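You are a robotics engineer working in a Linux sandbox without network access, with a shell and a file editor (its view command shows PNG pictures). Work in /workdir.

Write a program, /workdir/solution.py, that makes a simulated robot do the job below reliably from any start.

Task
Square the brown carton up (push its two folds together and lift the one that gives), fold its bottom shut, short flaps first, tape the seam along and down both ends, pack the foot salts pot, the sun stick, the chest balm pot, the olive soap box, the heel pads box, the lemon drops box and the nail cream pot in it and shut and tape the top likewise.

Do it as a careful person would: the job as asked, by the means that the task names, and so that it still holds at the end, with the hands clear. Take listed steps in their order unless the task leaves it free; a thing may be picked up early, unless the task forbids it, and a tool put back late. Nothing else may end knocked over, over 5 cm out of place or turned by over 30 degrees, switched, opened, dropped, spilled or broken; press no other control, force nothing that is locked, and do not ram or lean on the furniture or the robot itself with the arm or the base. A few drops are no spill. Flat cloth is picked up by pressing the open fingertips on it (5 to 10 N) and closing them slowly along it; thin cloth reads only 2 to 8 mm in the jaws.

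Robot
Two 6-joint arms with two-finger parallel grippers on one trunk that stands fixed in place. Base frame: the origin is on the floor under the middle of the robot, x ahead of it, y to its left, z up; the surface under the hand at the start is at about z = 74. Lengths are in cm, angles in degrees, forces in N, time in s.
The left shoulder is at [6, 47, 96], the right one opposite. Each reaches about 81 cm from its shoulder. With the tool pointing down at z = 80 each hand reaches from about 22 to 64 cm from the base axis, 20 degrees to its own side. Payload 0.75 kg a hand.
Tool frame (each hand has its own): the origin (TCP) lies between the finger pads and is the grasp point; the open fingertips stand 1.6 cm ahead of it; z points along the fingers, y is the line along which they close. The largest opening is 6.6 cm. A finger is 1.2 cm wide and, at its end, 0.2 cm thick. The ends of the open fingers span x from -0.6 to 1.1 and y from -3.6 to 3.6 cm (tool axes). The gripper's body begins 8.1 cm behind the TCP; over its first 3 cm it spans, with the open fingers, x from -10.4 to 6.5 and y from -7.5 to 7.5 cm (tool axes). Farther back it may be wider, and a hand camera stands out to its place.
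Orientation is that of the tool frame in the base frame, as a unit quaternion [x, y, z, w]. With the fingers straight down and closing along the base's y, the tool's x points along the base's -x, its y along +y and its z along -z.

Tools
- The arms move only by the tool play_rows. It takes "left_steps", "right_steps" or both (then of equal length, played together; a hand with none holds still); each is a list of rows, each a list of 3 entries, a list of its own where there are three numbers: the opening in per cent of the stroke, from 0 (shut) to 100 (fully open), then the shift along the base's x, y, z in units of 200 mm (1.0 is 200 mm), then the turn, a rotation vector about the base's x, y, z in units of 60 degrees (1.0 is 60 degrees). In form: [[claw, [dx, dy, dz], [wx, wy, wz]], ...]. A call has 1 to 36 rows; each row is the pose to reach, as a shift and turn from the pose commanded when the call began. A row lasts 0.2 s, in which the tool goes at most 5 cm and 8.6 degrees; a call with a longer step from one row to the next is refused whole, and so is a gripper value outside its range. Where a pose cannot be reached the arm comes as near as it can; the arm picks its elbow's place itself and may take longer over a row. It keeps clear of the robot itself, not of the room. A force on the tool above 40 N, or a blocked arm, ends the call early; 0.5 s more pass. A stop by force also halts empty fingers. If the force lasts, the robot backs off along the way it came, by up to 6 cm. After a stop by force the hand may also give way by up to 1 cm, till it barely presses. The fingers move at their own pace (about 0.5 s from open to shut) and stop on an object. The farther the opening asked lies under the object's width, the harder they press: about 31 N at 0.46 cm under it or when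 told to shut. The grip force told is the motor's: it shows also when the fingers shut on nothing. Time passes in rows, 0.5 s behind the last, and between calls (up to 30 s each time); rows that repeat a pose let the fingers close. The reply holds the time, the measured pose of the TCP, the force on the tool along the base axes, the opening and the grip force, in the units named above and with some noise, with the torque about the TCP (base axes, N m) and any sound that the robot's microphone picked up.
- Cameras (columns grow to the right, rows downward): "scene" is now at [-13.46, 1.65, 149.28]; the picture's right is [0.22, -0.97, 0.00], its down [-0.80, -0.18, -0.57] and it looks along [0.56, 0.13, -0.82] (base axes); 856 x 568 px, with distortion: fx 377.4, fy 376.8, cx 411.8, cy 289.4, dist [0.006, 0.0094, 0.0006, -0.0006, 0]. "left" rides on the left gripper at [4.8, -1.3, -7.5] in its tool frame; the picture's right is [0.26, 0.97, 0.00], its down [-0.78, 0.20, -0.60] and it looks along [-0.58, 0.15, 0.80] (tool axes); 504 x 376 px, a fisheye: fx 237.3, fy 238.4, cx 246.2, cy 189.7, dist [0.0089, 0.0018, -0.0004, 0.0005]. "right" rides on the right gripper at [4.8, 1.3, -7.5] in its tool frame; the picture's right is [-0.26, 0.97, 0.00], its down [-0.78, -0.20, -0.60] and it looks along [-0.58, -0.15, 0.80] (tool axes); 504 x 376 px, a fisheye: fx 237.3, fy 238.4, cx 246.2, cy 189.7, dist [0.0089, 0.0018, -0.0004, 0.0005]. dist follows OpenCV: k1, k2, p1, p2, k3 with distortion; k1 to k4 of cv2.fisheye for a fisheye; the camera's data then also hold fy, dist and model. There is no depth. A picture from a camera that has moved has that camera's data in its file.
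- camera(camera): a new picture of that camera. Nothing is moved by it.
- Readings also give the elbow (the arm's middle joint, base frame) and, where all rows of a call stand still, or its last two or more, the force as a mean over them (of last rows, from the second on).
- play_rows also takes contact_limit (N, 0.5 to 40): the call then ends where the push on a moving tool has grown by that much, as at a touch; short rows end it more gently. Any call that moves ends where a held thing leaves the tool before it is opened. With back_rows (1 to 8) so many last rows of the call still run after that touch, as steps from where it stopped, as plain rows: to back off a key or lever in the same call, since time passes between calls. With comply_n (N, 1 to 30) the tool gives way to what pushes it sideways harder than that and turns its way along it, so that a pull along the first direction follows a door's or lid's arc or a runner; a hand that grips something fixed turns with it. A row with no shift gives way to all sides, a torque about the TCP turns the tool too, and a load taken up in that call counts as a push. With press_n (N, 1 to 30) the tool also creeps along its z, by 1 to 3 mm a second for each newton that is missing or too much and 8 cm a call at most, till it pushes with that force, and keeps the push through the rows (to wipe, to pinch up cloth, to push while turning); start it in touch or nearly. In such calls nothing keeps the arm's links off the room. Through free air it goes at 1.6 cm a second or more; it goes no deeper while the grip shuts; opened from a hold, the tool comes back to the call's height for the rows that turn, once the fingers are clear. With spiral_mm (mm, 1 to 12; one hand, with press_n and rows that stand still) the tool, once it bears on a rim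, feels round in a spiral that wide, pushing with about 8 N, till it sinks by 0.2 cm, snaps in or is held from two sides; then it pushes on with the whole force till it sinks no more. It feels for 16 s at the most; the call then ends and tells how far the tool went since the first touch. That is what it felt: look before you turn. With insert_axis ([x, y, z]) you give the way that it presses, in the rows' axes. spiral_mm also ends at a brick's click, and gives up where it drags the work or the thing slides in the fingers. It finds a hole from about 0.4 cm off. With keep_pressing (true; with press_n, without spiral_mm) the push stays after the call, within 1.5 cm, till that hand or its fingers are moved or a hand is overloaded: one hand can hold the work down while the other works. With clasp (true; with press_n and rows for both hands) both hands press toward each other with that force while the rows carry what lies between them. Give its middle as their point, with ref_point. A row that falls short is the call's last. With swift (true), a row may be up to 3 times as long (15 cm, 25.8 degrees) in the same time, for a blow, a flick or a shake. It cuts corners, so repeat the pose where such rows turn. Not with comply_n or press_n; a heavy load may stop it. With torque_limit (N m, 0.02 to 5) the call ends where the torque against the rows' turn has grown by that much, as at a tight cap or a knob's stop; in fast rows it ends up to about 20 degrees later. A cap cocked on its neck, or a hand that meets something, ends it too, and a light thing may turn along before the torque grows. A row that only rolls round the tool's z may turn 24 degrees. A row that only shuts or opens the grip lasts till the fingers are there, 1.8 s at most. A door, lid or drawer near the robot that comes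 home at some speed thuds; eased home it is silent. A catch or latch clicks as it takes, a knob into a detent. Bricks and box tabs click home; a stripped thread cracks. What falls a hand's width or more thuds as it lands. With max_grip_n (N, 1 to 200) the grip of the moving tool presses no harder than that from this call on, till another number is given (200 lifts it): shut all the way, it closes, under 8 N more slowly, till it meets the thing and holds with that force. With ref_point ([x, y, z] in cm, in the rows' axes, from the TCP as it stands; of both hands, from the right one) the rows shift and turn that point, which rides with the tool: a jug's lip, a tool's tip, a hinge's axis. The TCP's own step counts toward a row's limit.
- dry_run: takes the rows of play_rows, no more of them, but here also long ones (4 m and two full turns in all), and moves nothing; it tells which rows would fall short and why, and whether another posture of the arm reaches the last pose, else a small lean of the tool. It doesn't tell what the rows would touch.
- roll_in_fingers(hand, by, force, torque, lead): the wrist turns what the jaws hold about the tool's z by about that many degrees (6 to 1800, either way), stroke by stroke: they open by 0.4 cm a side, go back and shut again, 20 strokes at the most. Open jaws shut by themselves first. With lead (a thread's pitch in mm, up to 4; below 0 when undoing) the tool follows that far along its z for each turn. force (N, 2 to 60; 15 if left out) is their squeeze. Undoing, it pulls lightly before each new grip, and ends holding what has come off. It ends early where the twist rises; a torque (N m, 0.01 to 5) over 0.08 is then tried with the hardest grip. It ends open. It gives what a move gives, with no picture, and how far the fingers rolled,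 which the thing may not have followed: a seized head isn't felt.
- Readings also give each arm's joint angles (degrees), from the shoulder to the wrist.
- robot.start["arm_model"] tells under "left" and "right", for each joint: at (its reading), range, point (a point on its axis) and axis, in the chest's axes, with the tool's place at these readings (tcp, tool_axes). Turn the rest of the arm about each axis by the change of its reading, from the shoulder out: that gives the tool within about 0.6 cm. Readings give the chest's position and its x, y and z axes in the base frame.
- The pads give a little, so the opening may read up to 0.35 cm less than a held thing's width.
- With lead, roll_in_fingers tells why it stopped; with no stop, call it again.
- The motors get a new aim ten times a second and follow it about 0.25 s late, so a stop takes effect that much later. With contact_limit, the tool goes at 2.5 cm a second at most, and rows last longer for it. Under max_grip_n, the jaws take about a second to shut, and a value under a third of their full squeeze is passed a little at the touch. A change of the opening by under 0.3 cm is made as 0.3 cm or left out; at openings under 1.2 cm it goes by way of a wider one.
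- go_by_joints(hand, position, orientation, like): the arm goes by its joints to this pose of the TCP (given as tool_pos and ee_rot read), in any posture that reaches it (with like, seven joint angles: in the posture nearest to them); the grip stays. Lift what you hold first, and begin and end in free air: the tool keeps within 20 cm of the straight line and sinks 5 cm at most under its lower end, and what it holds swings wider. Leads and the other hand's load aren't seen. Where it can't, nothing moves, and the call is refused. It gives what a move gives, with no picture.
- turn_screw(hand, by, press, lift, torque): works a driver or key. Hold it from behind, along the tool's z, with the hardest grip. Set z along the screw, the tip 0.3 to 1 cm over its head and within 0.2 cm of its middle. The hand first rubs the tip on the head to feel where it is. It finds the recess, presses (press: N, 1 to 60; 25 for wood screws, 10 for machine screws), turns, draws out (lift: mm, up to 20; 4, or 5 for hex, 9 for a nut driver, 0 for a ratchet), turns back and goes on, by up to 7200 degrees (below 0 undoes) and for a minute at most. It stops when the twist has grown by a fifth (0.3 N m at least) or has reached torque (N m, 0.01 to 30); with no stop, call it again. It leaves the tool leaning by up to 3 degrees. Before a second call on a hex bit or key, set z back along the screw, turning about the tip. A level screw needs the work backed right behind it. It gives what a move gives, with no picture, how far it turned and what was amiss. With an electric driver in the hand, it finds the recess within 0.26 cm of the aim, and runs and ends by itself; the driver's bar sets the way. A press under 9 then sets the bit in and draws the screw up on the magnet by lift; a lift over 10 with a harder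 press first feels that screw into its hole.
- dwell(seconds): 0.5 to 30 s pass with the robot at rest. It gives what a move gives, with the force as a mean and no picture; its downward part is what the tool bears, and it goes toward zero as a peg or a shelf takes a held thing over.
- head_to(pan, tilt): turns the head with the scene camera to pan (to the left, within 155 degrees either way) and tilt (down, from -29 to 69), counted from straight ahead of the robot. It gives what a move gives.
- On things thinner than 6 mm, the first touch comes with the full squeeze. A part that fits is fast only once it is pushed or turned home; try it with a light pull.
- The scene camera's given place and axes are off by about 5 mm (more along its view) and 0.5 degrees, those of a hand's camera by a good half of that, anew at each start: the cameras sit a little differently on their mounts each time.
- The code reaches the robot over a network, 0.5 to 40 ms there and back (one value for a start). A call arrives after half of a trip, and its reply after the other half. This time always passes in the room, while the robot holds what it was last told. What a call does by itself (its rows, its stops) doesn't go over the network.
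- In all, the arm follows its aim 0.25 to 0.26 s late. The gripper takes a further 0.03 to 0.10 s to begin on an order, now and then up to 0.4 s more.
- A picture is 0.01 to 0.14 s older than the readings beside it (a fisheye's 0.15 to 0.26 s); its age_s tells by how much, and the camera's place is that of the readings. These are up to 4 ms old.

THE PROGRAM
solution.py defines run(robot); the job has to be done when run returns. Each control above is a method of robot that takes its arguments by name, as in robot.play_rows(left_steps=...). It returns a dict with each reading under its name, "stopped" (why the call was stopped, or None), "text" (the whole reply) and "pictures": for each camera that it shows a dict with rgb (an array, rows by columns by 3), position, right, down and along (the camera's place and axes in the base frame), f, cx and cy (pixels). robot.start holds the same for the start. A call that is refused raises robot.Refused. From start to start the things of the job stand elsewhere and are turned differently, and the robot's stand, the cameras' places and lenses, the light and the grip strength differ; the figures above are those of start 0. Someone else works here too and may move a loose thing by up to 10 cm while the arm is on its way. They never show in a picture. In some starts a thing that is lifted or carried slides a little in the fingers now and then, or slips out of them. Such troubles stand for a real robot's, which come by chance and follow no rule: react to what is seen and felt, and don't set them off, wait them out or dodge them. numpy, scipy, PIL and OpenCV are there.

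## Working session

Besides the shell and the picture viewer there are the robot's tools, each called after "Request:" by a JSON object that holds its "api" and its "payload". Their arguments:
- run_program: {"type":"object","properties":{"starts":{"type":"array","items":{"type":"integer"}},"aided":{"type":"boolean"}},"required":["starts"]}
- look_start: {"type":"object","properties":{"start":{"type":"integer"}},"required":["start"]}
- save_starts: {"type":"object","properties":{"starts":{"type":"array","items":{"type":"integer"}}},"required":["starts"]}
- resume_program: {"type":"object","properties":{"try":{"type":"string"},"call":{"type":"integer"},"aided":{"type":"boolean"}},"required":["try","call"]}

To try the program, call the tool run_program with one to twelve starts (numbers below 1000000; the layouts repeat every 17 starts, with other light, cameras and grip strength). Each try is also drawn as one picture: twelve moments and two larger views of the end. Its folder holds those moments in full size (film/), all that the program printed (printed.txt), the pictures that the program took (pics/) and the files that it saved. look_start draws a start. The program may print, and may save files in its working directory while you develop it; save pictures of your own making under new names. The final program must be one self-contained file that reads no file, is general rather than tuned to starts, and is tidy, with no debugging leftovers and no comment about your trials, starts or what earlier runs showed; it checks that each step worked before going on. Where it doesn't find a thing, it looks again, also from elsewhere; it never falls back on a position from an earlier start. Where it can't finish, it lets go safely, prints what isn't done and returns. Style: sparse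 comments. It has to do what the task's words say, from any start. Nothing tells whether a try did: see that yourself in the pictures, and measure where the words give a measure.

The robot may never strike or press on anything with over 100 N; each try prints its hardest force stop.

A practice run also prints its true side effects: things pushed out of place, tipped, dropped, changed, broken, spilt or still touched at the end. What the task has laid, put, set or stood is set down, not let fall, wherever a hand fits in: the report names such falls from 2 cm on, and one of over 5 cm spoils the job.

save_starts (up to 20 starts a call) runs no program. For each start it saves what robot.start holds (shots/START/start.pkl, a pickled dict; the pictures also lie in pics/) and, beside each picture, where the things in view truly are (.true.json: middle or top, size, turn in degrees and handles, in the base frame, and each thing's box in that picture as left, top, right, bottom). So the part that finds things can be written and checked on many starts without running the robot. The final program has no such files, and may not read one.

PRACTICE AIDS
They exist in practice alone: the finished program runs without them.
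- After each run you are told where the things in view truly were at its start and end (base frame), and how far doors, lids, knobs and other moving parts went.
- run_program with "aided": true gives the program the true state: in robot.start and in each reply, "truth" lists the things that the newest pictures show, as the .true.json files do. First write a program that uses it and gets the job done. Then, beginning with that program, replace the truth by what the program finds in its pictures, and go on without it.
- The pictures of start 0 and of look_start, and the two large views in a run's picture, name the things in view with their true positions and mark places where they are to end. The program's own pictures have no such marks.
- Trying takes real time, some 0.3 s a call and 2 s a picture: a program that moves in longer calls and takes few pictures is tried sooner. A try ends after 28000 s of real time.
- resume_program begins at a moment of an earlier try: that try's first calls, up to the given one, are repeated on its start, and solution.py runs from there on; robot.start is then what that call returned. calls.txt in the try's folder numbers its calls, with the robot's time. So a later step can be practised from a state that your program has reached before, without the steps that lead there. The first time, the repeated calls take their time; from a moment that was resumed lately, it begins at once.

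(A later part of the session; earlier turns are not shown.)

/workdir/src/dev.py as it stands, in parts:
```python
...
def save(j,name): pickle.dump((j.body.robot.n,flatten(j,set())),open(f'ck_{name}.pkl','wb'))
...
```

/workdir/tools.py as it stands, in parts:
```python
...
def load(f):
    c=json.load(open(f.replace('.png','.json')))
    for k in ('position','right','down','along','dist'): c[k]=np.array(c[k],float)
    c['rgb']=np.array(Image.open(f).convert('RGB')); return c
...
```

View /workdir/start0/pics/000_scene.png

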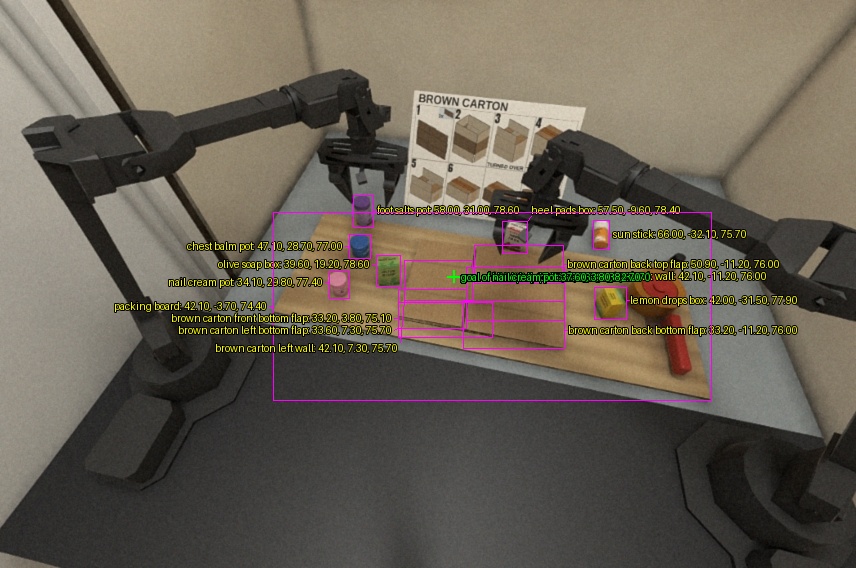

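```bash
cd /workdir && for r in 017 021 ; do echo "=== $r"; f=$(ls -d runs/${r}_*|head -1); awk '/^def run/{p=1} p' $f/solution.py | cut -c1-260| head -60; tail -22 $f/printed.txt | cut -c1-200; done
```

```text
=== 017
def run(robot):
    b=Bot(robot); b.pic('scene'); t0=time.time()
    GR=1.15/.066; b.grip={'left':3,'right':GR}
    RR=Rx(36)@DOWN
    cx=41.2; yb=-23.5
    def arc(a,r=15): t=math.radians(a); return tcp([cx,yb-r*math.cos(t),75.2+r*math.sin(t)],RR)
    for hold in (1,20):
        b.go(right=[(arc(130,13.7),RR,GR)],v=1); say(b,'at',('right',))
        b.last=robot.dwell(seconds=hold)
        b.go(right=[(arc(a,14.3),RR,GR) for a in (125,110,100,90)],v=1); say(b,'back',('right',))
        b.go(right=[(arc(88,17),RR,GR),(arc(70,19),RR,GR)],v=1); say(b,hold,('right',))
        b.last=robot.dwell(seconds=3); say(b,hold,('right',))
        b.go(right=[(arc(55,16),RR,0),(arc(60,13),RR,0)]+[(arc(a,13),RR,0) for a in (70,80,90,100,110,120)],v=1); GR=0
    print(time.time()-t0)
[at] t29.1 r:d(0.3,-0.2,0.1) F(-7,-5,12) o1.2 | a=135  C[41.3, -13.9, 75.1] y-90.0 t0
[back] t33.6 r:d(0.3,1.1,0.1) F(4,5,8) o1.2 | a=105  C[41.3, -14.7, 75.1] y-90.0 t0
[1] t35.9 r:d(0.5,0.0,-1.0) F(9,1,-3) o1.1 | a=89  C[41.3, -14.7, 75.1] y-90.0 t0
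[1] t39.4 r:d(0.4,-0.0,-0.9) F(7,1,-2) o1.1 | a=89  C[41.3, -14.7, 75.1] y-90.0 t0
[at] t46.6 r:d(-0.2,-0.5,-0.7) F(-6,-5,2) o0.0 | a=102  C[41.5, -5.8, 75.1] y-90.0 t0
[back] t70.1 r:d(0.3,-0.1,-1.2) F(9,3,-4) o0.0 | a=83  C[41.5, -5.6, 75.1] y-90.0 t0
[20] t72.4 r:d(0.3,-0.0,-1.0) F(9,2,-2) o0.0 | a=83  C[41.5, -5.6, 75.1] y-90.0 t0
[20] t75.9 r:d(0.2,-0.1,-0.9) F(8,2,-3) o0.0 | a=83  C[41.5, -5.6, 75.1] y-90.0 t0
60.24708151817322
=== 021
def run(robot):
    b=Bot(robot); b.grip['right']=0; b.pic('scene')
    o,G=guntrue(b); p,R=b.pose('right'); po,Ro=G.T@(p-o),G.T@R
    def T(roller,lean,t=(-1,0,0)): G=gunframe(t,lean); return (np.array(roller)+G@po,G@Ro,0)
    def rep(tag):
        b.pic('scene'); o,G=guntrue(b); print(tag,'roller',o,'u',G[:,0],[t['name'] for t in b.last['truth'] if 'tape' in t['name']],b.last['right_ft_force'],b.last['right_wrist_torque'],[k for k in b.last if 'left' not in k and 'right' not in k])
    def go(*a,**k):
        b.go(right=list(a),v=.7,w=4,hold=2,**k)
    pl,Rl=b.pose('left')
    b.go(left=[(pl+A(0,0,14),Rl,100),(pl+A(0,25,18),Rl,100)],v=4)
    b.go(right=[T([41,7.3,84],20)],v=3)
    go(T([41,7.3,75],20)); rep('press')
    robot.dwell(seconds=2)
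    go(T([32,7.3,75],20)); rep('drag')
    go(T([32,7.3,84],20)); rep('lift')
    b.go(right=[T([44,-20,88],20)],v=3); rep('away')
press roller [42.11  8.06 77.4 ] u [ 0.38  0.03 -0.93] ['red tape gun'] [-0.3, -0.4, 5.6] [-0.25, 0.16, 0.23] ['stopped', 'text', 'time_s', 'chest position', 'chest axes', 'head pan, tilt', 'truth', '
drag roller [34.51  7.89 77.44] u [ 0.41  0.02 -0.91] ['red tape gun'] [5.9, 6.7, 2.3] [0.0, -0.36, 0.3] ['stopped', 'text', 'time_s', 'chest position', 'chest axes', 'head pan, tilt', 'truth', 'pictu
lift roller [32.14  7.25 83.01] u [ 0.35 -0.01 -0.94] ['red tape gun'] [0.6, 2.6, -10.2] [0.25, 0.14, -0.1] ['stopped', 'text', 'time_s', 'chest position', 'chest axes', 'head pan, tilt', 'truth', 'pi
away roller [ 44.3  -19.7   88.16] u [ 0.34  0.01 -0.94] ['red tape gun'] [5.7, 3.0, -5.6] [-0.08, 0.02, -0.14] ['stopped', 'text', 'time_s', 'chest position', 'chest axes', 'head pan, tilt', 'truth',
```

```bash
cd /workdir && python - <<'E'
import json
T=json.load(open('shots/3/pics/000_scene.true.json'))
for t in T['things']:
    if 'carton' in t['name']: print({k:v for k,v in t.items() if k!='box'})
print([k for k in T])
E
grep -l edgepinch runs/0[34]*/solution.py | head -20; for r in 036 037 038 039 040 041 042 043 044; do f=$(ls -d runs/${r}_*|head -1); echo $r $(awk '/^def run/{p=1} p' $f/solution.py | grep -c edgepinch); done
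```

```text
{'name': 'brown carton inside', 'top': [36.1, 1.3, 82.7], 'size': [20.8, 13.8], 'yaw': -88.0}
{'name': 'brown carton back bottom flap', 'centre': [32.2, -13.8, 76.0], 'handles': [[29.3, -17.5, 76.0]], 'moves': 'turns', 'axis': [0.03, -1.0, 0.0], 'pivot': [36.0, -13.7, 76.0], 'now': 0.0, 'shut_open': [90.0, 0.0]}
{'name': 'brown carton back wall', 'centre': [41.1, -13.5, 76.0], 'moves': 'turns', 'axis': [-1.0, -0.03, 0.0], 'pivot': [41.4, -24.5, 75.8], 'now': 178.0, 'shut_open': [90.0, 0.0]}
{'name': 'brown carton front bottom flap', 'centre': [31.7, 1.2, 75.1], 'handles': [[28.6, 4.6, 75.1]], 'moves': 'turns', 'axis': [-0.03, 1.0, 0.0], 'pivot': [35.5, 1.3, 75.1], 'now': 0.0, 'shut_open': [90.0, 0.0]}
{'name': 'brown carton back top flap', 'centre': [50.0, -13.3, 76.0], 'handles': [[52.9, -13.2, 76.0]], 'moves': 'turns', 'axis': [-0.03, 1.0, 0.0], 'pivot': [46.1, -13.4, 76.0], 'now': 0.0, 'shut_open': [90.0, 0.0]}
{'name': 'brown carton left bottom flap', 'centre': [32.0, 4.7, 75.7], 'handles': [[29.1, 2.2, 75.8]], 'moves': 'turns', 'axis': [0.03, -1.0, 0.03], 'pivot': [35.8, 4.8, 75.7], 'now': 0.0, 'shut_open': [90.0, 0.0]}
{'name': 'brown carton left wall', 'centre': [40.5, 4.9, 75.7], 'moves': 'turns', 'axis': [-1.0, -0.03, 0.0], 'pivot': [40.7, -2.5, 75.8], 'now': 2.0, 'shut_open': [90.0, 0.0]}
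{'name': 'brown carton front top flap', 'centre': [49.5, 1.7, 75.1], 'handles': [[52.5, 1.8, 75.1]], 'moves': 'turns', 'axis': [0.03, -1.0, 0.0], 'pivot': [45.7, 1.6, 75.1], 'now': 0.0, 'shut_open': [90.0, 0.0]}
['time_s', 'things']
runs/034_start3/solution.py
runs/035_start3/solution.py
runs/036_start3/solution.py
runs/037_start3/solution.py
runs/038_start3/solution.py
runs/039_start3/solution.py
runs/040_start3/solution.py
runs/041_start3/solution.py
runs/042_start3/solution.py
runs/043_start3/solution.py
runs/044_start3/solution.py
runs/045_start3/solution.py
runs/046_start3/solution.py
runs/047_start3/solution.py
runs/048_start3/solution.py
runs/049_start3/solution.py
runs/049_start5/solution.py
036 1
037 0
038 0
039 0
040 0
041 0
042 0
043 0
044 0
```

```bash
cd /workdir && for r in 016 036 038 039; do echo "=== $r"; f=$(ls -d runs/${r}_*|head -1); awk '/^def run/{p=1} p' $f/solution.py | cut -c1-260| head -40; tail -14 $f/printed.txt | cut -c1-170; done
```

```text
=== 016
def run(robot):
    b=Bot(robot); b.pic('scene')
    GR=1.15/.066; b.grip={'left':3,'right':GR}
    RR=Rx(36)@DOWN
    cx=41.2; yb=-23.5
    def arc(a,r=15): t=math.radians(a); return tcp([cx,yb-r*math.cos(t),75.2+r*math.sin(t)],RR)
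    for hold in (1,10,30,60):
        b.go(right=[(arc(130,13.7),RR,GR)],v=1); say(b,'at',('right',))
        for k in range(math.ceil(hold/30)): b.last=robot.dwell(seconds=min(30,hold))
        b.go(right=[(arc(a,14.3),RR,GR) for a in (125,110,100,90)]+[(arc(a,15),RR,GR) for a in (80,70,62)],v=1); say(b,hold,('right',))
        b.go(right=[(arc(a,14.3),RR,GR) for a in (70,80,90,100,110,120)],v=1)
[at] t29.1 r:d(0.2,-0.1,0.1) F(-7,-5,12) o1.2 | a=135  C[41.4, -13.8, 75.1] y-90.0 t0
[1] t35.4 r:d(0.8,-0.3,0.3) F(1,-2,9) o1.1 | a=66  C[42.0, -13.2, 75.1] y-90.0 t0
[at] t41.1 r:d(0.5,1.8,2.9) F(-4,5,26) o1.4 | a=115  C[41.8, -7.4, 75.1] y-92.0 t0
[10] t56.3 r:d(0.8,-0.3,0.4) F(2,-3,9) o1.2 | a=67  C[42.0, -13.5, 75.1] y-90.0 t0
[at] t62.1 r:d(0.1,0.3,0.1) F(2,3,8) o1.2 | a=135  C[41.1, -13.3, 75.1] y-90.0 t0
[30] t97.3 r:d(0.7,-0.4,0.5) F(2,-2,11) o1.2 | a=68  C[41.6, -13.7, 75.1] y-90.0 t0
[at] t102.5 r:d(0.1,0.4,0.1) F(-0,2,7) o1.2 | a=135  C[41.1, -13.3, 75.1] y-89.0 t0
[60] t168.3 r:d(0.9,-0.3,0.6) F(1,-4,14) o1.2 | a=70  C[41.7, -14.0, 75.1] y-89.0 t0
=== 036
def run(robot):
    b=Bot(robot); b.grip={'left':100,'right':0}; b.pic('scene')
    c,n=tbox(b); m=np.cross(n,Z); print(c,n)
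    F=lambda h,*a: flat(c,n,h,*a)
    b.cmd['right']=(b.cmd['right'][0]-A(0,0,3),b.cmd['right'][1])
    P=lambda th,g,**k: edgepinch(c,n,'left',1,th,g,**k)
    b.go(left=[P(0,80,i=-3,r=7),P(0,80)],v=2); b.go(left=[P(0,0)],hold=3); b.pic('scene'); say(b,'pinch')
    b.go(left=[P(t,0) for t in range(0,100,10)],v=1.5,w=6,hold=2); b.pic('scene'); say(b,'twist')
    b.go(left=[P(t,0) for t in (70,60,50,40)],v=1.5,w=6); b.go(left=[P(40,50)],hold=2); b.go(left=[P(40,50,i=-4,r=7)],v=2); b.pic('scene'); say(b,'rest')
    c,n=tbox(b); print(c,n)
    b.go(left=[F('left',-4,0,9.5,6.6),F('left',7,0,9.5,6.6)],v=2)
    for ph in ([(7,0,6.5,6.6),(7,-.7,5,6.6),(7,-.7,3,6.6)],[(7,-.3,0,5),(7,0,-2,4.5)]):
        b.go(left=[F('left',*a) for a in ph],v=.8,hold=2); b.pic('scene'); say(b,ph[-1])
    b.go(right=[(b.pose('right')[0]+4*Z,None,0),(b.pose('right')[0]+8*Z-8*n,None,100)],v=2); b.pic('scene'); say(b,'free')
    b.pic('left')
    b.go(right=jway(b,'right',(A(26,-52,103),DOWN,100)),v=4)
    b.last={**b.last,**robot.head_to(pan=-15,tilt=50)}; b.pic('scene'); gunsay(b,'gun')
[ 34.35 -12.6   92.2 ] [-0.7   0.71  0.  ]
[pinch] t268.3 l:d(-0.2,-0.1,-0.3) F(-5,7,2) o0.3 r:d(-0.0,0.0,3.0) F(2,1,29) o0.0 | a=92 bb=-6 fb=90 lb=90 rb=90 C[29.1, -18.1, 87.5] y-45.0 t90
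[twist] t273.0 l:d(1.4,0.3,4.2) F(0,17,30) o1.5 r:d(-0.2,-0.1,2.9) F(-3,-3,31) o0.0 | a=87 bb=41 fb=90 lb=90 rb=90 C[29.7, -17.9, 87.5] y-40.0 t90
[rest] t278.2 l:d(-0.2,-0.4,-0.8) F(2,-8,-3) o3.3 r:d(-0.1,0.0,3.0) F(-2,-1,30) o0.0 | a=87 bb=20 fb=90 lb=90 rb=90 C[29.9, -17.8, 87.5] y-40.0 t90
[ 35.  -12.1  92.2] [-0.77  0.64  0.  ]
[(7, -0.7, 3, 6.6)] t284.1 l:d(-1.0,-1.0,3.8) F(-7,7,24) o6.6 r:d(-0.0,0.0,3.0) F(-2,-1,28) o0.0 | a=87 bb=37 fb=90 lb=90 rb=90 C[29.9, -17.8, 87.5] y-40.0 t90
STOP stopped in row 5 (left hand): the force on the tool passed its limit at 40 N (the readings
[(7, 0, -2, 4.5)] t285.5 l:d(0.0,0.0,0.0) F(0,1,2) o5.0 r:d(0.0,0.0,0.0) F(-1,-2,3) o0.0 | a=87 bb=38 fb=90 lb=90 rb=90 C[30.0, -17.9, 87.5] y-39.0 t90
[free] t287.5 l:d(0.2,0.1,0.1) F(-0,0,2) o5.0 r:d(0.1,0.1,0.1) F(-11,-2,-1) o6.6 | a=88 bb=36 fb=53 lb=89 rb=88 C[32.1, -17.8, 87.7] y-32.0 t90
[gun] t293.0 d(0.2,-0.0,0.4) F(5,-1,3) M(0.00,0.16,-0.01) o6.58 g0
=== 038
def run(robot):
    b=Bot(robot); b.grip={'left':68,'right':0}; b.pic('scene')
    c,n=A(37.45,-9.65,92.2),unit(A(-.85,.53,0)); m=np.cross(n,Z)
    o,G=guntrue(b,-1); p,R=b.pose('right'); po,Ro=G.T@(p-o),G.T@R; print(po,Ro)
    F=lambda h,*a: flat(c,n,h,*a)
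    b.go(left=[F('left',6,0,1,4.5),F('left',6,.3,-2.5,3)],v=.7,hold=3); b.pic('scene'); say(b,'hold')
    def T(s,dz,l,q=0): G=gunframe(n,l); return (c+s*n+q*m+dz*Z+G@po,G@Ro,0)
    def rep(tag):
        b.pic('scene'); b.pic('left'); s=''
        if 'red tape gun' in truth(b):
            o,G=guntrue(b,-1); B=np.column_stack([n,m,Z]); s=f'roller {(o-c)@B} u {G[:,0]@B}'
        say(b,tag); print('   ',s,b.last['text'][:0],[k for k in truth(b) if 'tape' in k])
    chk('right',[T(-16,-4,0),T(-12,2,0),T(0,1,15)])
    b.go(right=jway(b,'right',T(-19,4,0))+[T(-16,-4,0)],v=3); rep('near')
    b.go(right=[T(-11.5,-4,0)],v=.5,hold=3); rep('touch'); print(b.last['text'][:600])
    b.go(right=[T(-11.5,1,0)],v=.5,hold=1); rep('up')
    b.go(right=[T(-11,1.2,3),T(-9,.5,8),T(-6,.5,12)],v=.5,hold=1); rep('top'); print(b.last['text'][:600])
    b.go(right=[T(0,.5,15)],v=.5,hold=1); rep('mid')
[hold] t323.9 l:d(-1.3,-1.4,3.5) F(-8,7,31) o3.4 r:d(0.0,0.0,0.1) F(2,-1,-8) o2.2 | a=88 bb=90 fb=74 lb=90 rb=90 C[33.8, -14.8, 87.5] y-32.0 t91
 right min (20,-5,83,-11,29,-64) max (54,13,100,48,47,-5)
[near] t331.2 l:d(-1.2,-1.4,3.5) F(-7,6,32) o3.4 r:d(0.8,0.0,-1.4) F(15,5,-2) o2.2 | a=88 bb=90 fb=74 lb=90 rb=90 C[33.9, -14.8, 87.5] y-33.0 t91
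    roller [-15.72  -1.31  -5.18] u [ 0.03 -0.09 -1.  ]  ['red tape gun']
[touch] t334.2 l:d(-1.1,-1.4,3.5) F(-6,5,31) o3.4 r:d(1.1,-0.3,-1.0) F(14,4,-4) o2.2 | a=88 bb=90 fb=74 lb=90 rb=90 C[33.9, -14.8, 87.5] y-33.0 t91
    roller [-12.13  -1.25  -4.89] u [ 0.01 -0.08 -1.  ]  ['red tape gun']
taken
[up] t337.0 l:d(-1.1,-1.4,3.5) F(-6,5,32) o3.4 r:d(1.1,-0.3,-1.6) F(2,0,-10) o2.2 | a=88 bb=90 fb=74 lb=90 rb=90 C[34.0, -14.8, 87.5] y-32.0 t91
    roller [-12.19  -1.4   -0.47] u [ 0.01 -0.09 -1.  ]  ['red tape gun']
[top] t342.0 l:d(-1.1,-1.4,3.5) F(-7,6,31) o3.4 r:d(1.8,-1.0,0.1) F(12,4,2) o2.3 | a=88 bb=90 fb=74 lb=90 rb=90 C[34.0, -14.8, 87.5] y-32.0 t91
    roller [-8.41 -1.98  0.62] u [-0.27 -0.11 -0.96]  ['red tape gun']
taken
[mid] t345.8 l:d(-1.0,-1.4,3.5) F(-6,5,31) o3.4 r:d(0.9,0.1,-0.0) F(6,7,0) o2.1 | a=88 bb=90 fb=74 lb=90 rb=90 C[34.0, -14.8, 87.5] y-32.0 t91
    roller [ 0.01 -6.62  2.04] u [-0.24 -0.39 -0.89]  ['red tape gun']
=== 039
def run(robot):
    b=Bot(robot); b.grip={'left':68,'right':0}; b.pic('scene')
    o,G=guntrue(b,-1); p,R=b.pose('right'); po,Ro=G.T@(p-o),G.T@R
    b.go(left=[(b.cmd['left'][0]+7*Z,None,70)],v=1); b.last={**b.last,**robot.head_to(pan=-8,tilt=48)}; b.pic('scene'); say(b,'lifted')
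    c,n=tbox(b); m=np.cross(n,Z); print(c,n)
    F=lambda h,*a: flat(c,n,h,*a)
    b.go(left=[F('left',6,0,7,4.5)],hold=2); b.pic('left'); say(b,'over')
    b.go(left=[F('left',6,0,-2,4.5)],v=.7,hold=3); b.pic('scene'); b.pic('left'); say(b,'hold')
    c,n=tbox(b); m=np.cross(n,Z); print(c,n)
    def T(s,dz,l,q=0): G=gunframe(n,l); return (c+s*n+q*m+dz*Z+G@po,G@Ro,0)
    def rep(tag):
        b.pic('scene'); b.pic('left'); s=''
        if 'red tape gun' in truth(b):
            o,G=guntrue(b,-1); B=np.column_stack([n,m,Z]); s=f'roller {(o-c)@B} u {G[:,0]@B}'
        say(b,tag); print('   ',s,b.last['text'][:60],[k for k in truth(b) if 'tape' in k])
    q=1.2
    b.go(right=jway(b,'right',T(-19,4,0,q))+[T(-16,-3,0,q)],v=3)
    b.go(right=[T(-10.5,-3,0,q)],v=.5,hold=3); rep('touch')
    b.go(right=[T(-10.5,2,0,q)],v=.5,hold=1); rep('up')
    b.go(right=[T(-10,3,3,q),T(-8,1.5,8,q),T(-6,1,12,q)],v=.5,hold=1); rep('top')
    b.go(right=[T(0,1,15,q)],v=.5,hold=1); rep('mid')
[lifted] t323.4 l:d(0.5,0.8,-3.9) F(0,-2,-4) o4.5 r:d(0.1,0.0,0.1) F(2,-0,-8) o2.2 | a=87 bb=66 fb=53 lb=89 rb=89 C[33.2, -15.5, 87.5] y-32.0 t90
[37.5 -9.2 92.2] [-0.85  0.53  0.  ]
[over] t324.8 l:d(0.1,0.3,-2.7) F(1,-10,-1) o4.5 r:d(0.0,0.0,0.2) F(3,-1,-9) o2.2 | a=87 bb=67 fb=53 lb=89 rb=89 C[34.3, -13.5, 89.4] y-32.0 t98
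[hold] t328.5 l:d(-0.1,-0.6,2.8) F(-8,9,31) o4.5 r:d(0.1,0.0,0.3) F(1,0,-8) o2.2 | a=87 bb=90 fb=79 lb=90 rb=90 C[34.5, -13.3, 87.5] y-34.0 t90
[39.05 -7.1  92.2 ] [-0.83  0.56  0.  ]
[touch] t339.6 l:d(-0.1,-0.6,2.8) F(-7,7,32) o4.5 r:d(1.6,-0.9,-1.3) F(16,4,-2) o2.2 | a=87 bb=90 fb=79 lb=90 rb=90 C[34.6, -13.4, 87.5] y-34.0 t90
    roller [-12.33  -0.38  -4.24] u [-0.01 -0.09 -1.  ] taken ['red tape gun']
[up] t342.4 l:d(-0.0,-0.7,2.8) F(-6,7,31) o4.5 r:d(1.5,-0.9,-1.9) F(3,-1,-10) o2.2 | a=87 bb=90 fb=79 lb=90 rb=90 C[34.6, -13.4, 87.5] y-34.0 t90
    roller [-12.13  -0.56   0.28] u [-0.01 -0.1  -0.99] taken ['red tape gun']
[top] t347.0 l:d(-0.0,-0.7,2.8) F(-6,6,30) o4.5 r:d(2.1,-1.1,0.1) F(13,5,4) o2.3 | a=87 bb=90 fb=79 lb=90 rb=90 C[34.6, -13.4, 87.5] y-34.0 t90
    roller [-8.82  0.22  1.05] u [-0.27 -0.07 -0.96] taken ['red tape gun']
[mid] t350.8 l:d(-0.0,-0.7,2.7) F(-6,6,31) o4.5 r:d(0.4,0.4,0.8) F(3,5,4) o2.4 | a=87 bb=90 fb=80 lb=90 rb=90 C[34.5, -13.4, 87.5] y-35.0 t90
    roller [-0.33  0.28  1.73] u [-0.32 -0.07 -0.95] taken ['red tape gun']
```

```bash
cd /workdir && python - <<'E'
from PIL import Image
import glob
im=Image.open('start0/pics/000_scene.png').crop((400,85,600,225)).resize((1000,700),Image.LANCZOS); im.save('v/a.png')
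E
ls runs/064_start2; cat runs/027_start3/printed.txt | cut -c1-200; cat runs/031_start3/printed.txt | cut -c1-200
```

```text
calls.txt
ck_clear.pkl
ck_ready.pkl
film
film.png
pics
printed.txt
shots.pkl
solution.py
[-1.  0.  0.] [54.46 43.99 42.27 18.07 69.54 51.75]
[at] t115.4 r:d(0.6,-1.3,-1.6) F(14,18,2) o6.6 | a=82  C[30.4, -1.7, 87.5] y-89.0 t90
   M [-0.25, 0.05, 0.07] tool tilt 26.481976610572467
[pinch] t117.0 r:d(0.2,-0.8,-1.2) F(12,16,2) o0.3 | a=88 lb=23 C[30.9, -3.7, 87.7] y-84.0 t90
   M [-0.42, 0.11, 0.01] tool tilt 26.95344161477832
[30] t118.3 r:d(0.2,-0.9,-1.0) F(11,16,4) o0.3 | a=87 lb=24 C[31.0, -4.9, 87.6] y-84.0 t90
   M [-0.45, 0.12, 0.03] tool tilt 27.06483836714061
[45] t120.5 r:d(0.2,-0.8,-0.7) F(8,12,2) o0.3 | a=86 lb=40 C[31.0, -5.1, 87.5] y-84.0 t90
   M [-0.39, 0.28, 0.13] tool tilt 42.44811065757557
[60] t122.6 r:d(0.9,-1.1,0.8) F(5,5,10) o0.4 | a=87 lb=50 C[31.3, -5.4, 88.0] y-85.0 t90
   M [-2.16, -0.81, 0.1] tool tilt 58.1196321899338
[open] t124.6 r:d(0.1,-0.7,0.8) F(2,6,6) o6.6 | a=87 lb=23 C[30.6, -6.4, 87.7] y-81.0 t90
   M [-0.78, -0.7, 0.07] tool tilt 58.69628909005023
[free] t127.3 r:d(0.4,-1.0,-1.2) F(0,-0,-5) o6.6 | a=86 lb=23 C[30.6, -6.3, 87.5] y-81.0 t90
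   M [0.22, -0.12, -0.16] tool tilt 42.07493529540916
1(0.1,-0.5,0.8) left min (47,-6,113,82,18,43) max (52,16,128,123,22,160)
1(-0.1,0.5,0.8) right min (19,12,96,62,61,57) max (30,26,108,71,74,162)
-1(-0.1,0.5,-0.8) left min (47,-6,113,82,18,-137) max (52,16,128,123,22,-20)
-1(0.1,-0.5,-0.8) right min (19,12,96,62,61,-123) max (30,26,108,71,74,-18)
[(4.5, -2, 4.5, 0, 6.6)] t224.2 l:d(0.0,-0.2,1.8) F(1,-3,7) o6.6 r:d(-0.3,0.1,1.5) F(2,0,8) o6.6 | a=87 lb=106 rb=112 C[32.7, -4.1, 87.5] y-74.0 t90
[(4.5, -2, 4.5, 55, 6.6)] t227.4 l:d(-0.6,-0.2,2.0) F(-2,4,10) o6.6 r:d(-0.3,0.5,2.0) F(-2,1,11) o6.5 | a=87 fb=27 lb=96 rb=99 C[31.4, -4.4, 87.4] y-74.0 t90
[(4.5, -2, 4.5, 95, 6.6)] t229.9 l:d(-0.2,-0.0,1.5) F(-3,4,9) o6.5 r:d(-0.1,0.3,1.7) F(-6,-2,10) o6.5 | a=87 fb=53 lb=96 rb=100 C[31.4, -4.4, 87.5] y-74.0 t90
[(4.5, -2, 4.5, 95, 2.8)] t231.7 l:d(0.2,-0.0,1.6) F(3,-5,6) o2.7 r:d(-0.2,1.0,2.8) F(2,3,14) o4.0 | a=89 fb=68 lb=96 rb=95 C[30.6, -5.2, 87.6] y-72.0 t90
[(-3, 3, 4.5, 95, 5)] t235.0 l:d(0.0,-0.2,0.2) F(7,-7,-3) o5.0 r:d(-0.1,0.1,-0.5) F(6,3,-3) o4.9 | a=92 fb=33 lb=82 rb=88 C[34.0, -10.7, 87.5] y-76.0 t90
```

```bash
cd /workdir && for r in 012 013 014 015; do echo "=== $r"; f=$(ls -d runs/${r}_*|head -1); awk '/^def run/{p=1} p' $f/solution.py | wc -l; done; for r in 015 033 034 035; do echo "=== $r"; f=$(ls -d runs/${r}_*|head -1); awk '/^def run/{p=1} p' $f/solution.py | cut -c1-260| head -40; tail -12 $f/printed.txt | cut -c1-170; done
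```

```text
=== 012
21
=== 013
20
=== 014
22
=== 015
14
=== 015
def run(robot):
    b=Bot(robot); b.pic('scene')
    GR=1.15/.066; b.grip={'left':3,'right':GR}
    RR=Rx(36)@DOWN
    cx=41.2; yb=-23.5
    def arc(a,r=15): t=math.radians(a); return tcp([cx,yb-r*math.cos(t),75.2+r*math.sin(t)],RR)
    b.go(right=[(arc(137,13.7),RR,GR)],v=1); say(b)
    b.last=robot.dwell(seconds=30); say(b)
    for a in (125,110,100,90,80):
        b.go(right=[(arc(a,14.7),RR,GR)],v=1); say(b,a)
    for k in range(3):
        b.go(right=[(arc(a,14),RR,GR) for a in (90,100,110,125,137)],v=1.5); say(b)
        b.go(right=[(arc(a,14.7),RR,GR) for a in (125,110,100,90,80)],v=1.5); say(b)
    b.go(right=[(arc(75,17),RR,GR),(arc(70,25),RR,GR)],v=1); b.pic('scene'); say(b)
[125] t61.4 l:d(0.2,0.0,0.5) F(2,-2,-2) o0.2 r:d(0.2,0.2,-1.2) F(8,5,-3) o1.1 | a=134  C[42.2, -13.8, 75.1] y-89.0 t0
[110] t62.7 l:d(0.2,0.0,0.6) F(2,-1,-2) o0.2 r:d(0.2,0.4,-0.7) F(6,5,-0) o1.2 | a=119  C[42.2, -13.8, 75.1] y-89.0 t0
[100] t63.8 l:d(0.2,0.0,0.6) F(1,-1,-1) o0.2 r:d(0.2,0.6,-0.4) F(6,6,4) o1.2 | a=110  C[42.2, -13.8, 75.1] y-89.0 t0
[90] t64.9 l:d(0.2,0.0,0.6) F(2,-0,-1) o0.2 r:d(0.3,0.7,-0.0) F(5,5,6) o1.2 | a=100  C[42.2, -13.8, 75.1] y-89.0 t0
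[80] t66.0 l:d(0.2,0.0,0.6) F(2,-1,-1) o0.2 r:d(0.3,0.8,0.4) F(2,2,13) o1.2 | a=91  C[42.2, -13.8, 75.1] y-89.0 t0
[] t68.7 l:d(0.2,0.0,0.6) F(2,-2,-1) o0.2 r:d(0.9,-0.6,1.0) F(-10,-10,21) o1.2 | a=135  C[42.7, -12.9, 75.1] y-90.0 t0
[] t71.7 l:d(0.2,0.0,0.6) F(2,-0,-1) o0.2 r:d(0.3,0.8,0.3) F(1,2,12) o1.2 | a=91  C[42.6, -13.8, 75.1] y-89.0 t0
[] t74.4 l:d(0.2,0.0,0.6) F(1,-1,-1) o0.2 r:d(1.0,-0.7,1.1) F(-9,-11,20) o1.2 | a=135  C[43.2, -12.9, 75.1] y-89.0 t0
[] t77.3 l:d(0.2,0.1,0.6) F(2,0,-0) o0.2 r:d(0.3,0.6,0.3) F(3,2,12) o1.2 | a=91  C[43.2, -14.0, 75.1] y-89.0 t0
[] t80.0 l:d(0.2,0.1,0.7) F(1,-1,-1) o0.2 r:d(1.0,-0.8,1.1) F(-9,-11,21) o1.2 | a=135  C[43.7, -13.1, 75.1] y-89.0 t0
[] t82.9 l:d(0.2,0.0,0.7) F(1,-0,-1) o0.2 r:d(0.3,0.9,0.3) F(2,2,12) o1.2 | a=91  C[43.7, -13.8, 75.1] y-89.0 t0
[] t85.9 l:d(0.2,0.0,0.7) F(1,-1,-2) o0.2 r:d(0.1,0.0,-1.5) F(0,0,-6) o1.1 | a=83  C[43.7, -13.8, 75.1] y-89.0 t0
=== 033
def run(robot):
    b=Bot(robot); b.grip={'left':75,'right':75}
    b.go(**{h:[(b.cmd[h][0]+A(0,8*SIDE[h],6),None,60)] for h in SIDE}); b.pic('scene')
    c,n=tbox(b); m=np.cross(n,Z); th=math.degrees(math.atan2(n[1],n[0]))
    def grip(c,th,dz=0,g=0,back=0):
        n=A(math.cos(math.radians(th)),math.sin(math.radians(th)),0); m=np.cross(n,Z)
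        R=frame(n*.64-Z*.77,-m); return (tcp(c+7.7*m-3*n+Z*(4.7+dz),R)-back*R[:,2],R,g)
    c1=A(35,-12,92.2); t1=133; way=[grip(c+(c1-c)*s,th+(t1-th)*s,1.5) for s in np.linspace(0,1,12)]; chk('right',way)
    b.go(right=jway(b,'right',grip(c,th,0,60,7))+[grip(c,th,0,60)],v=3); b.go(right=[grip(c,th)],hold=3)
    b.go(right=way+[grip(c1,t1,-.7)],v=1.5,w=6); b.go(right=[grip(c1,t1,-.7,60)],hold=2); b.go(right=[grip(c1,t1,0,60,7)]); b.pic('scene'); say(b,'yawed')
    c,n=tbox(b); m=np.cross(n,Z); print(c,n)
    S=lambda h,*a: strad(c,n,h,*a,far=1)
    b.go(right=[(b.cmd['right'][0]+A(0,-3,3),None,100)])
    b.go(**{h:jway(b,h,S(h,-3,7,3.3,0,6.6)) for h in SIDE},v=4)
    for ph in ([(-3,4,3.3,0,6.6),(3,1,3.5,0,6.6)],[(3,0,4.5,r,6.6) for r in (15,30,45,55,65,75,85,95)],[(3,0,4.5,95,w) for w in (5.5,4.5,3.5,2.8,2)],[(3,0,4.5,95,6.6)]+[(3,.5,4.5,r,6.6) for r in (80,60,45,30)]+[(-3,4,4.5,30,6.6)]):
        b.go(**{h:[S(h,*a) for a in ph] for h in SIDE},v=1,w=6,hold=2); b.pic('scene'); say(b,ph[-1])
    c,n=tbox(b); print(c,n)
    H=lambda *a: holdpose(c,n,*a)
    b.go(left=[H(-3,10,6.6),H(7,9,6.6)],right=[(b.cmd['right'][0]-5*n+5*Z,None,100)],v=2)
    for ph in ([(7,6.5,6.6),(7,5,5),(7,3.5,4)],[(7,0,4),(7,-2.5,4)]):
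        b.go(left=[H(*a) for a in ph],v=.7,hold=2); b.pic('scene'); say(b,ph[-1])
    b.pic('left')
Traceback (most recent call last):
  File "solution.py", line 188, in run
    b.go(**{h:jway(b,h,S(h,-3,7,3.3,0,6.6)) for h in SIDE},v=4)
              ~~~~^^^^^^^^^^^^^^^^^^^^^^^^^
  File "solution.py", line 150, in jway
    q1=ik(h,p,R); assert margin(q1)>0,(h,p,q1)
                         ^^^^^^^^^^^^
AssertionError: ('right', array([ 51.36, -17.89,  99.9 ]), None)
=== 034
def run(robot):
    b=Bot(robot); b.grip={'left':60,'right':60}; b.pic('scene')
    c,n=tbox(b); m=np.cross(n,Z); print(c,n)
    b.go(right=[(b.cmd['right'][0]+A(0,-6,4),None,100)])
    P=lambda th,g,**k: edgepinch(c,n,'left',1,th,g,**k)
    way=[P(t,0) for t in range(0,90,10)]; chk('left',[P(0,80,i=-3,r=8)]+way,fm(P(0,0)[1][:,0]))
    b.go(left=jway(b,'left',P(0,80,i=-3,r=8))+[P(0,80)],v=3); b.go(left=[P(0,0)],hold=3); b.pic('scene'); say(b,'pinch')
    b.go(left=way,v=1.5,w=6,hold=2); b.pic('scene'); say(b,'twist')
    b.go(left=[P(t,0) for t in (70,60,50,40)],v=1.5,w=6); b.go(left=[P(40,50)],hold=2); b.go(left=[P(40,50,i=-4,r=7)],v=2); b.pic('scene'); say(b,'rest')
    c,n=tbox(b); print(c,n)
    H=lambda *a: holdpose(c,n,*a)
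    b.go(left=[H(-4,9,6.6),H(7,9,6.6)],v=2)
    for ph in ([(7,6.5,6.6),(7,5,5),(7,3.5,4)],[(7,0,4),(7,-2.5,4)]):
        b.go(left=[H(*a) for a in ph],v=.7,hold=2); b.pic('scene'); say(b,ph[-1])
    b.pic('left')
[ 35.  -12.   92.2] [-0.7   0.72  0.  ]
(0.2,-0.2,0.9) left min (66,1,101,-128,25,-119) max (83,36,125,-108,65,-42)
[pinch] t263.1 l:d(0.1,0.3,0.2) F(-3,5,-0) o0.2 r:d(0.5,0.1,-0.8) F(2,1,-1) o6.6 | a=92 fb=31 lb=82 rb=88 C[31.1, -17.9, 89.1] y-41.0 t96
[twist] t267.5 l:d(-0.2,0.1,0.7) F(-0,5,6) o0.2 r:d(0.4,0.1,-0.7) F(2,1,-1) o6.6 | a=90 bb=71 fb=26 lb=89 rb=88 C[32.4, -16.5, 87.8] y-35.0 t90
[rest] t272.3 l:d(0.3,0.1,-0.3) F(2,-9,-5) o3.3 r:d(0.4,0.1,-0.7) F(3,0,-0) o6.6 | a=90 bb=33 fb=26 lb=84 rb=86 C[32.5, -16.9, 87.5] y-34.0 t90
[ 36.8  -10.55  92.2 ] [-0.83  0.56  0.  ]
[(7, 3.5, 4)] t278.2 l:d(0.3,0.4,1.0) F(1,0,5) o4.0 r:d(0.4,0.1,-0.6) F(2,0,-0) o6.6 | a=90 bb=45 fb=26 lb=86 rb=87 C[32.3, -17.6, 87.5] y-34.0 t90
[(7, -2.5, 4)] t281.0 l:d(0.1,-0.3,3.2) F(-1,2,20) o4.0 r:d(0.4,0.1,-0.6) F(2,2,-0) o6.6 | a=90 bb=90 fb=28 lb=90 rb=90 C[32.0, -18.0, 87.5] y-33.0 t90
=== 035
def run(robot):
    b=Bot(robot); b.grip={'left':60,'right':60}; b.pic('scene')
    c,n=tbox(b); m=np.cross(n,Z); print(c,n)
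    b.go(right=[(b.cmd['right'][0]+A(0,-6,4),None,0)])
    F=lambda h,*a: flat(c,n,h,*a)
    rp=[(8,-3.7,10,0),(8,-3.5,6.5,0),(8,-2.8,5,0),(8,-2.8,3,0),(8,-3.3,-2,0)]
    chk('right',[F('right',*a) for a in rp])
    b.go(right=jway(b,'right',F('right',*rp[0])),left=jway(b,'left',F('left',-3,6.5,6,6.6)),v=4)
    b.go(right=[F('right',*a) for a in rp],v=1,hold=2); b.pic('scene'); say(b,'pin')
    c,n=tbox(b); print(c,n)
    arc=lambda t,r:(7,7.7-r*math.sin(math.radians(t))-3.3+.2,.4+r*math.cos(math.radians(t))+.2,6.6)
    b.go(left=[F('left',-3,6.5,6,6.6),F('left',7,6.5,6,6.6)],v=2)
    for ph in ([arc(t,6) for t in (0,15,30,45)],[arc(t,6) for t in (60,75)]+[(7,-.3,0,5),(7,0,-2.5,4.5)]):
        b.go(left=[F('left',*a) for a in ph],v=.8,hold=2); b.pic('scene'); say(b,ph[-1])
    b.go(right=[(b.cmd['right'][0]+6*Z,None,0),(b.cmd['right'][0]+10*Z-8*n,None,100)],v=2); b.pic('scene'); say(b,'free')
    b.pic('left')
    b.go(right=jway(b,'right',(A(30,-38,103),DOWN,100)),v=4)
    b.last={**b.last,**robot.head_to(pan=-15,tilt=50)}; b.pic('scene'); gunsay(b,'gun')
[ 35.  -12.   92.2] [-0.7   0.72  0.  ]
 right min (21,23,87,57,92,47) max (21,35,93,59,102,61)
[pin] t265.0 l:d(-0.0,0.4,0.4) F(-1,1,2) o6.6 r:d(0.1,0.5,3.1) F(2,1,28) o0.0 | a=92 fb=90 lb=90 rb=90 C[29.0, -18.1, 87.5] y-45.0 t90
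[ 34.35 -12.6   92.2 ] [-0.7   0.71  0.  ]
[(7, 0.3573593128807156, 4.842640687119286, 6.6)] t269.4 l:d(1.1,1.0,0.1) F(0,9,4) o6.6 r:d(0.1,0.6,3.0) F(2,1,28) o0.0 | a=92 bb=4 fb=90 lb=90 rb=90 C[28.0, -19.1, 87.4]
[(7, 0, -2.5, 4.5)] t272.6 l:d(2.1,0.8,2.6) F(1,5,17) o4.6 r:d(-0.0,0.4,2.7) F(-2,-3,28) o0.0 | a=91 bb=2 fb=90 lb=90 rb=90 C[27.5, -20.0, 87.2] y-44.0 t89
[free] t274.8 l:d(0.4,-0.1,2.6) F(0,2,16) o4.5 r:d(-0.6,-0.0,0.0) F(-10,-1,-0) o6.6 | a=90 bb=-5 bt=-10 fb=52 lb=88 rb=87 C[26.3, -21.7, 87.6] y-41.0 t90
[gun] t279.3 d(-0.1,0.0,0.3) F(6,2,1) M(0.03,0.04,-0.01) o6.60 g0
```

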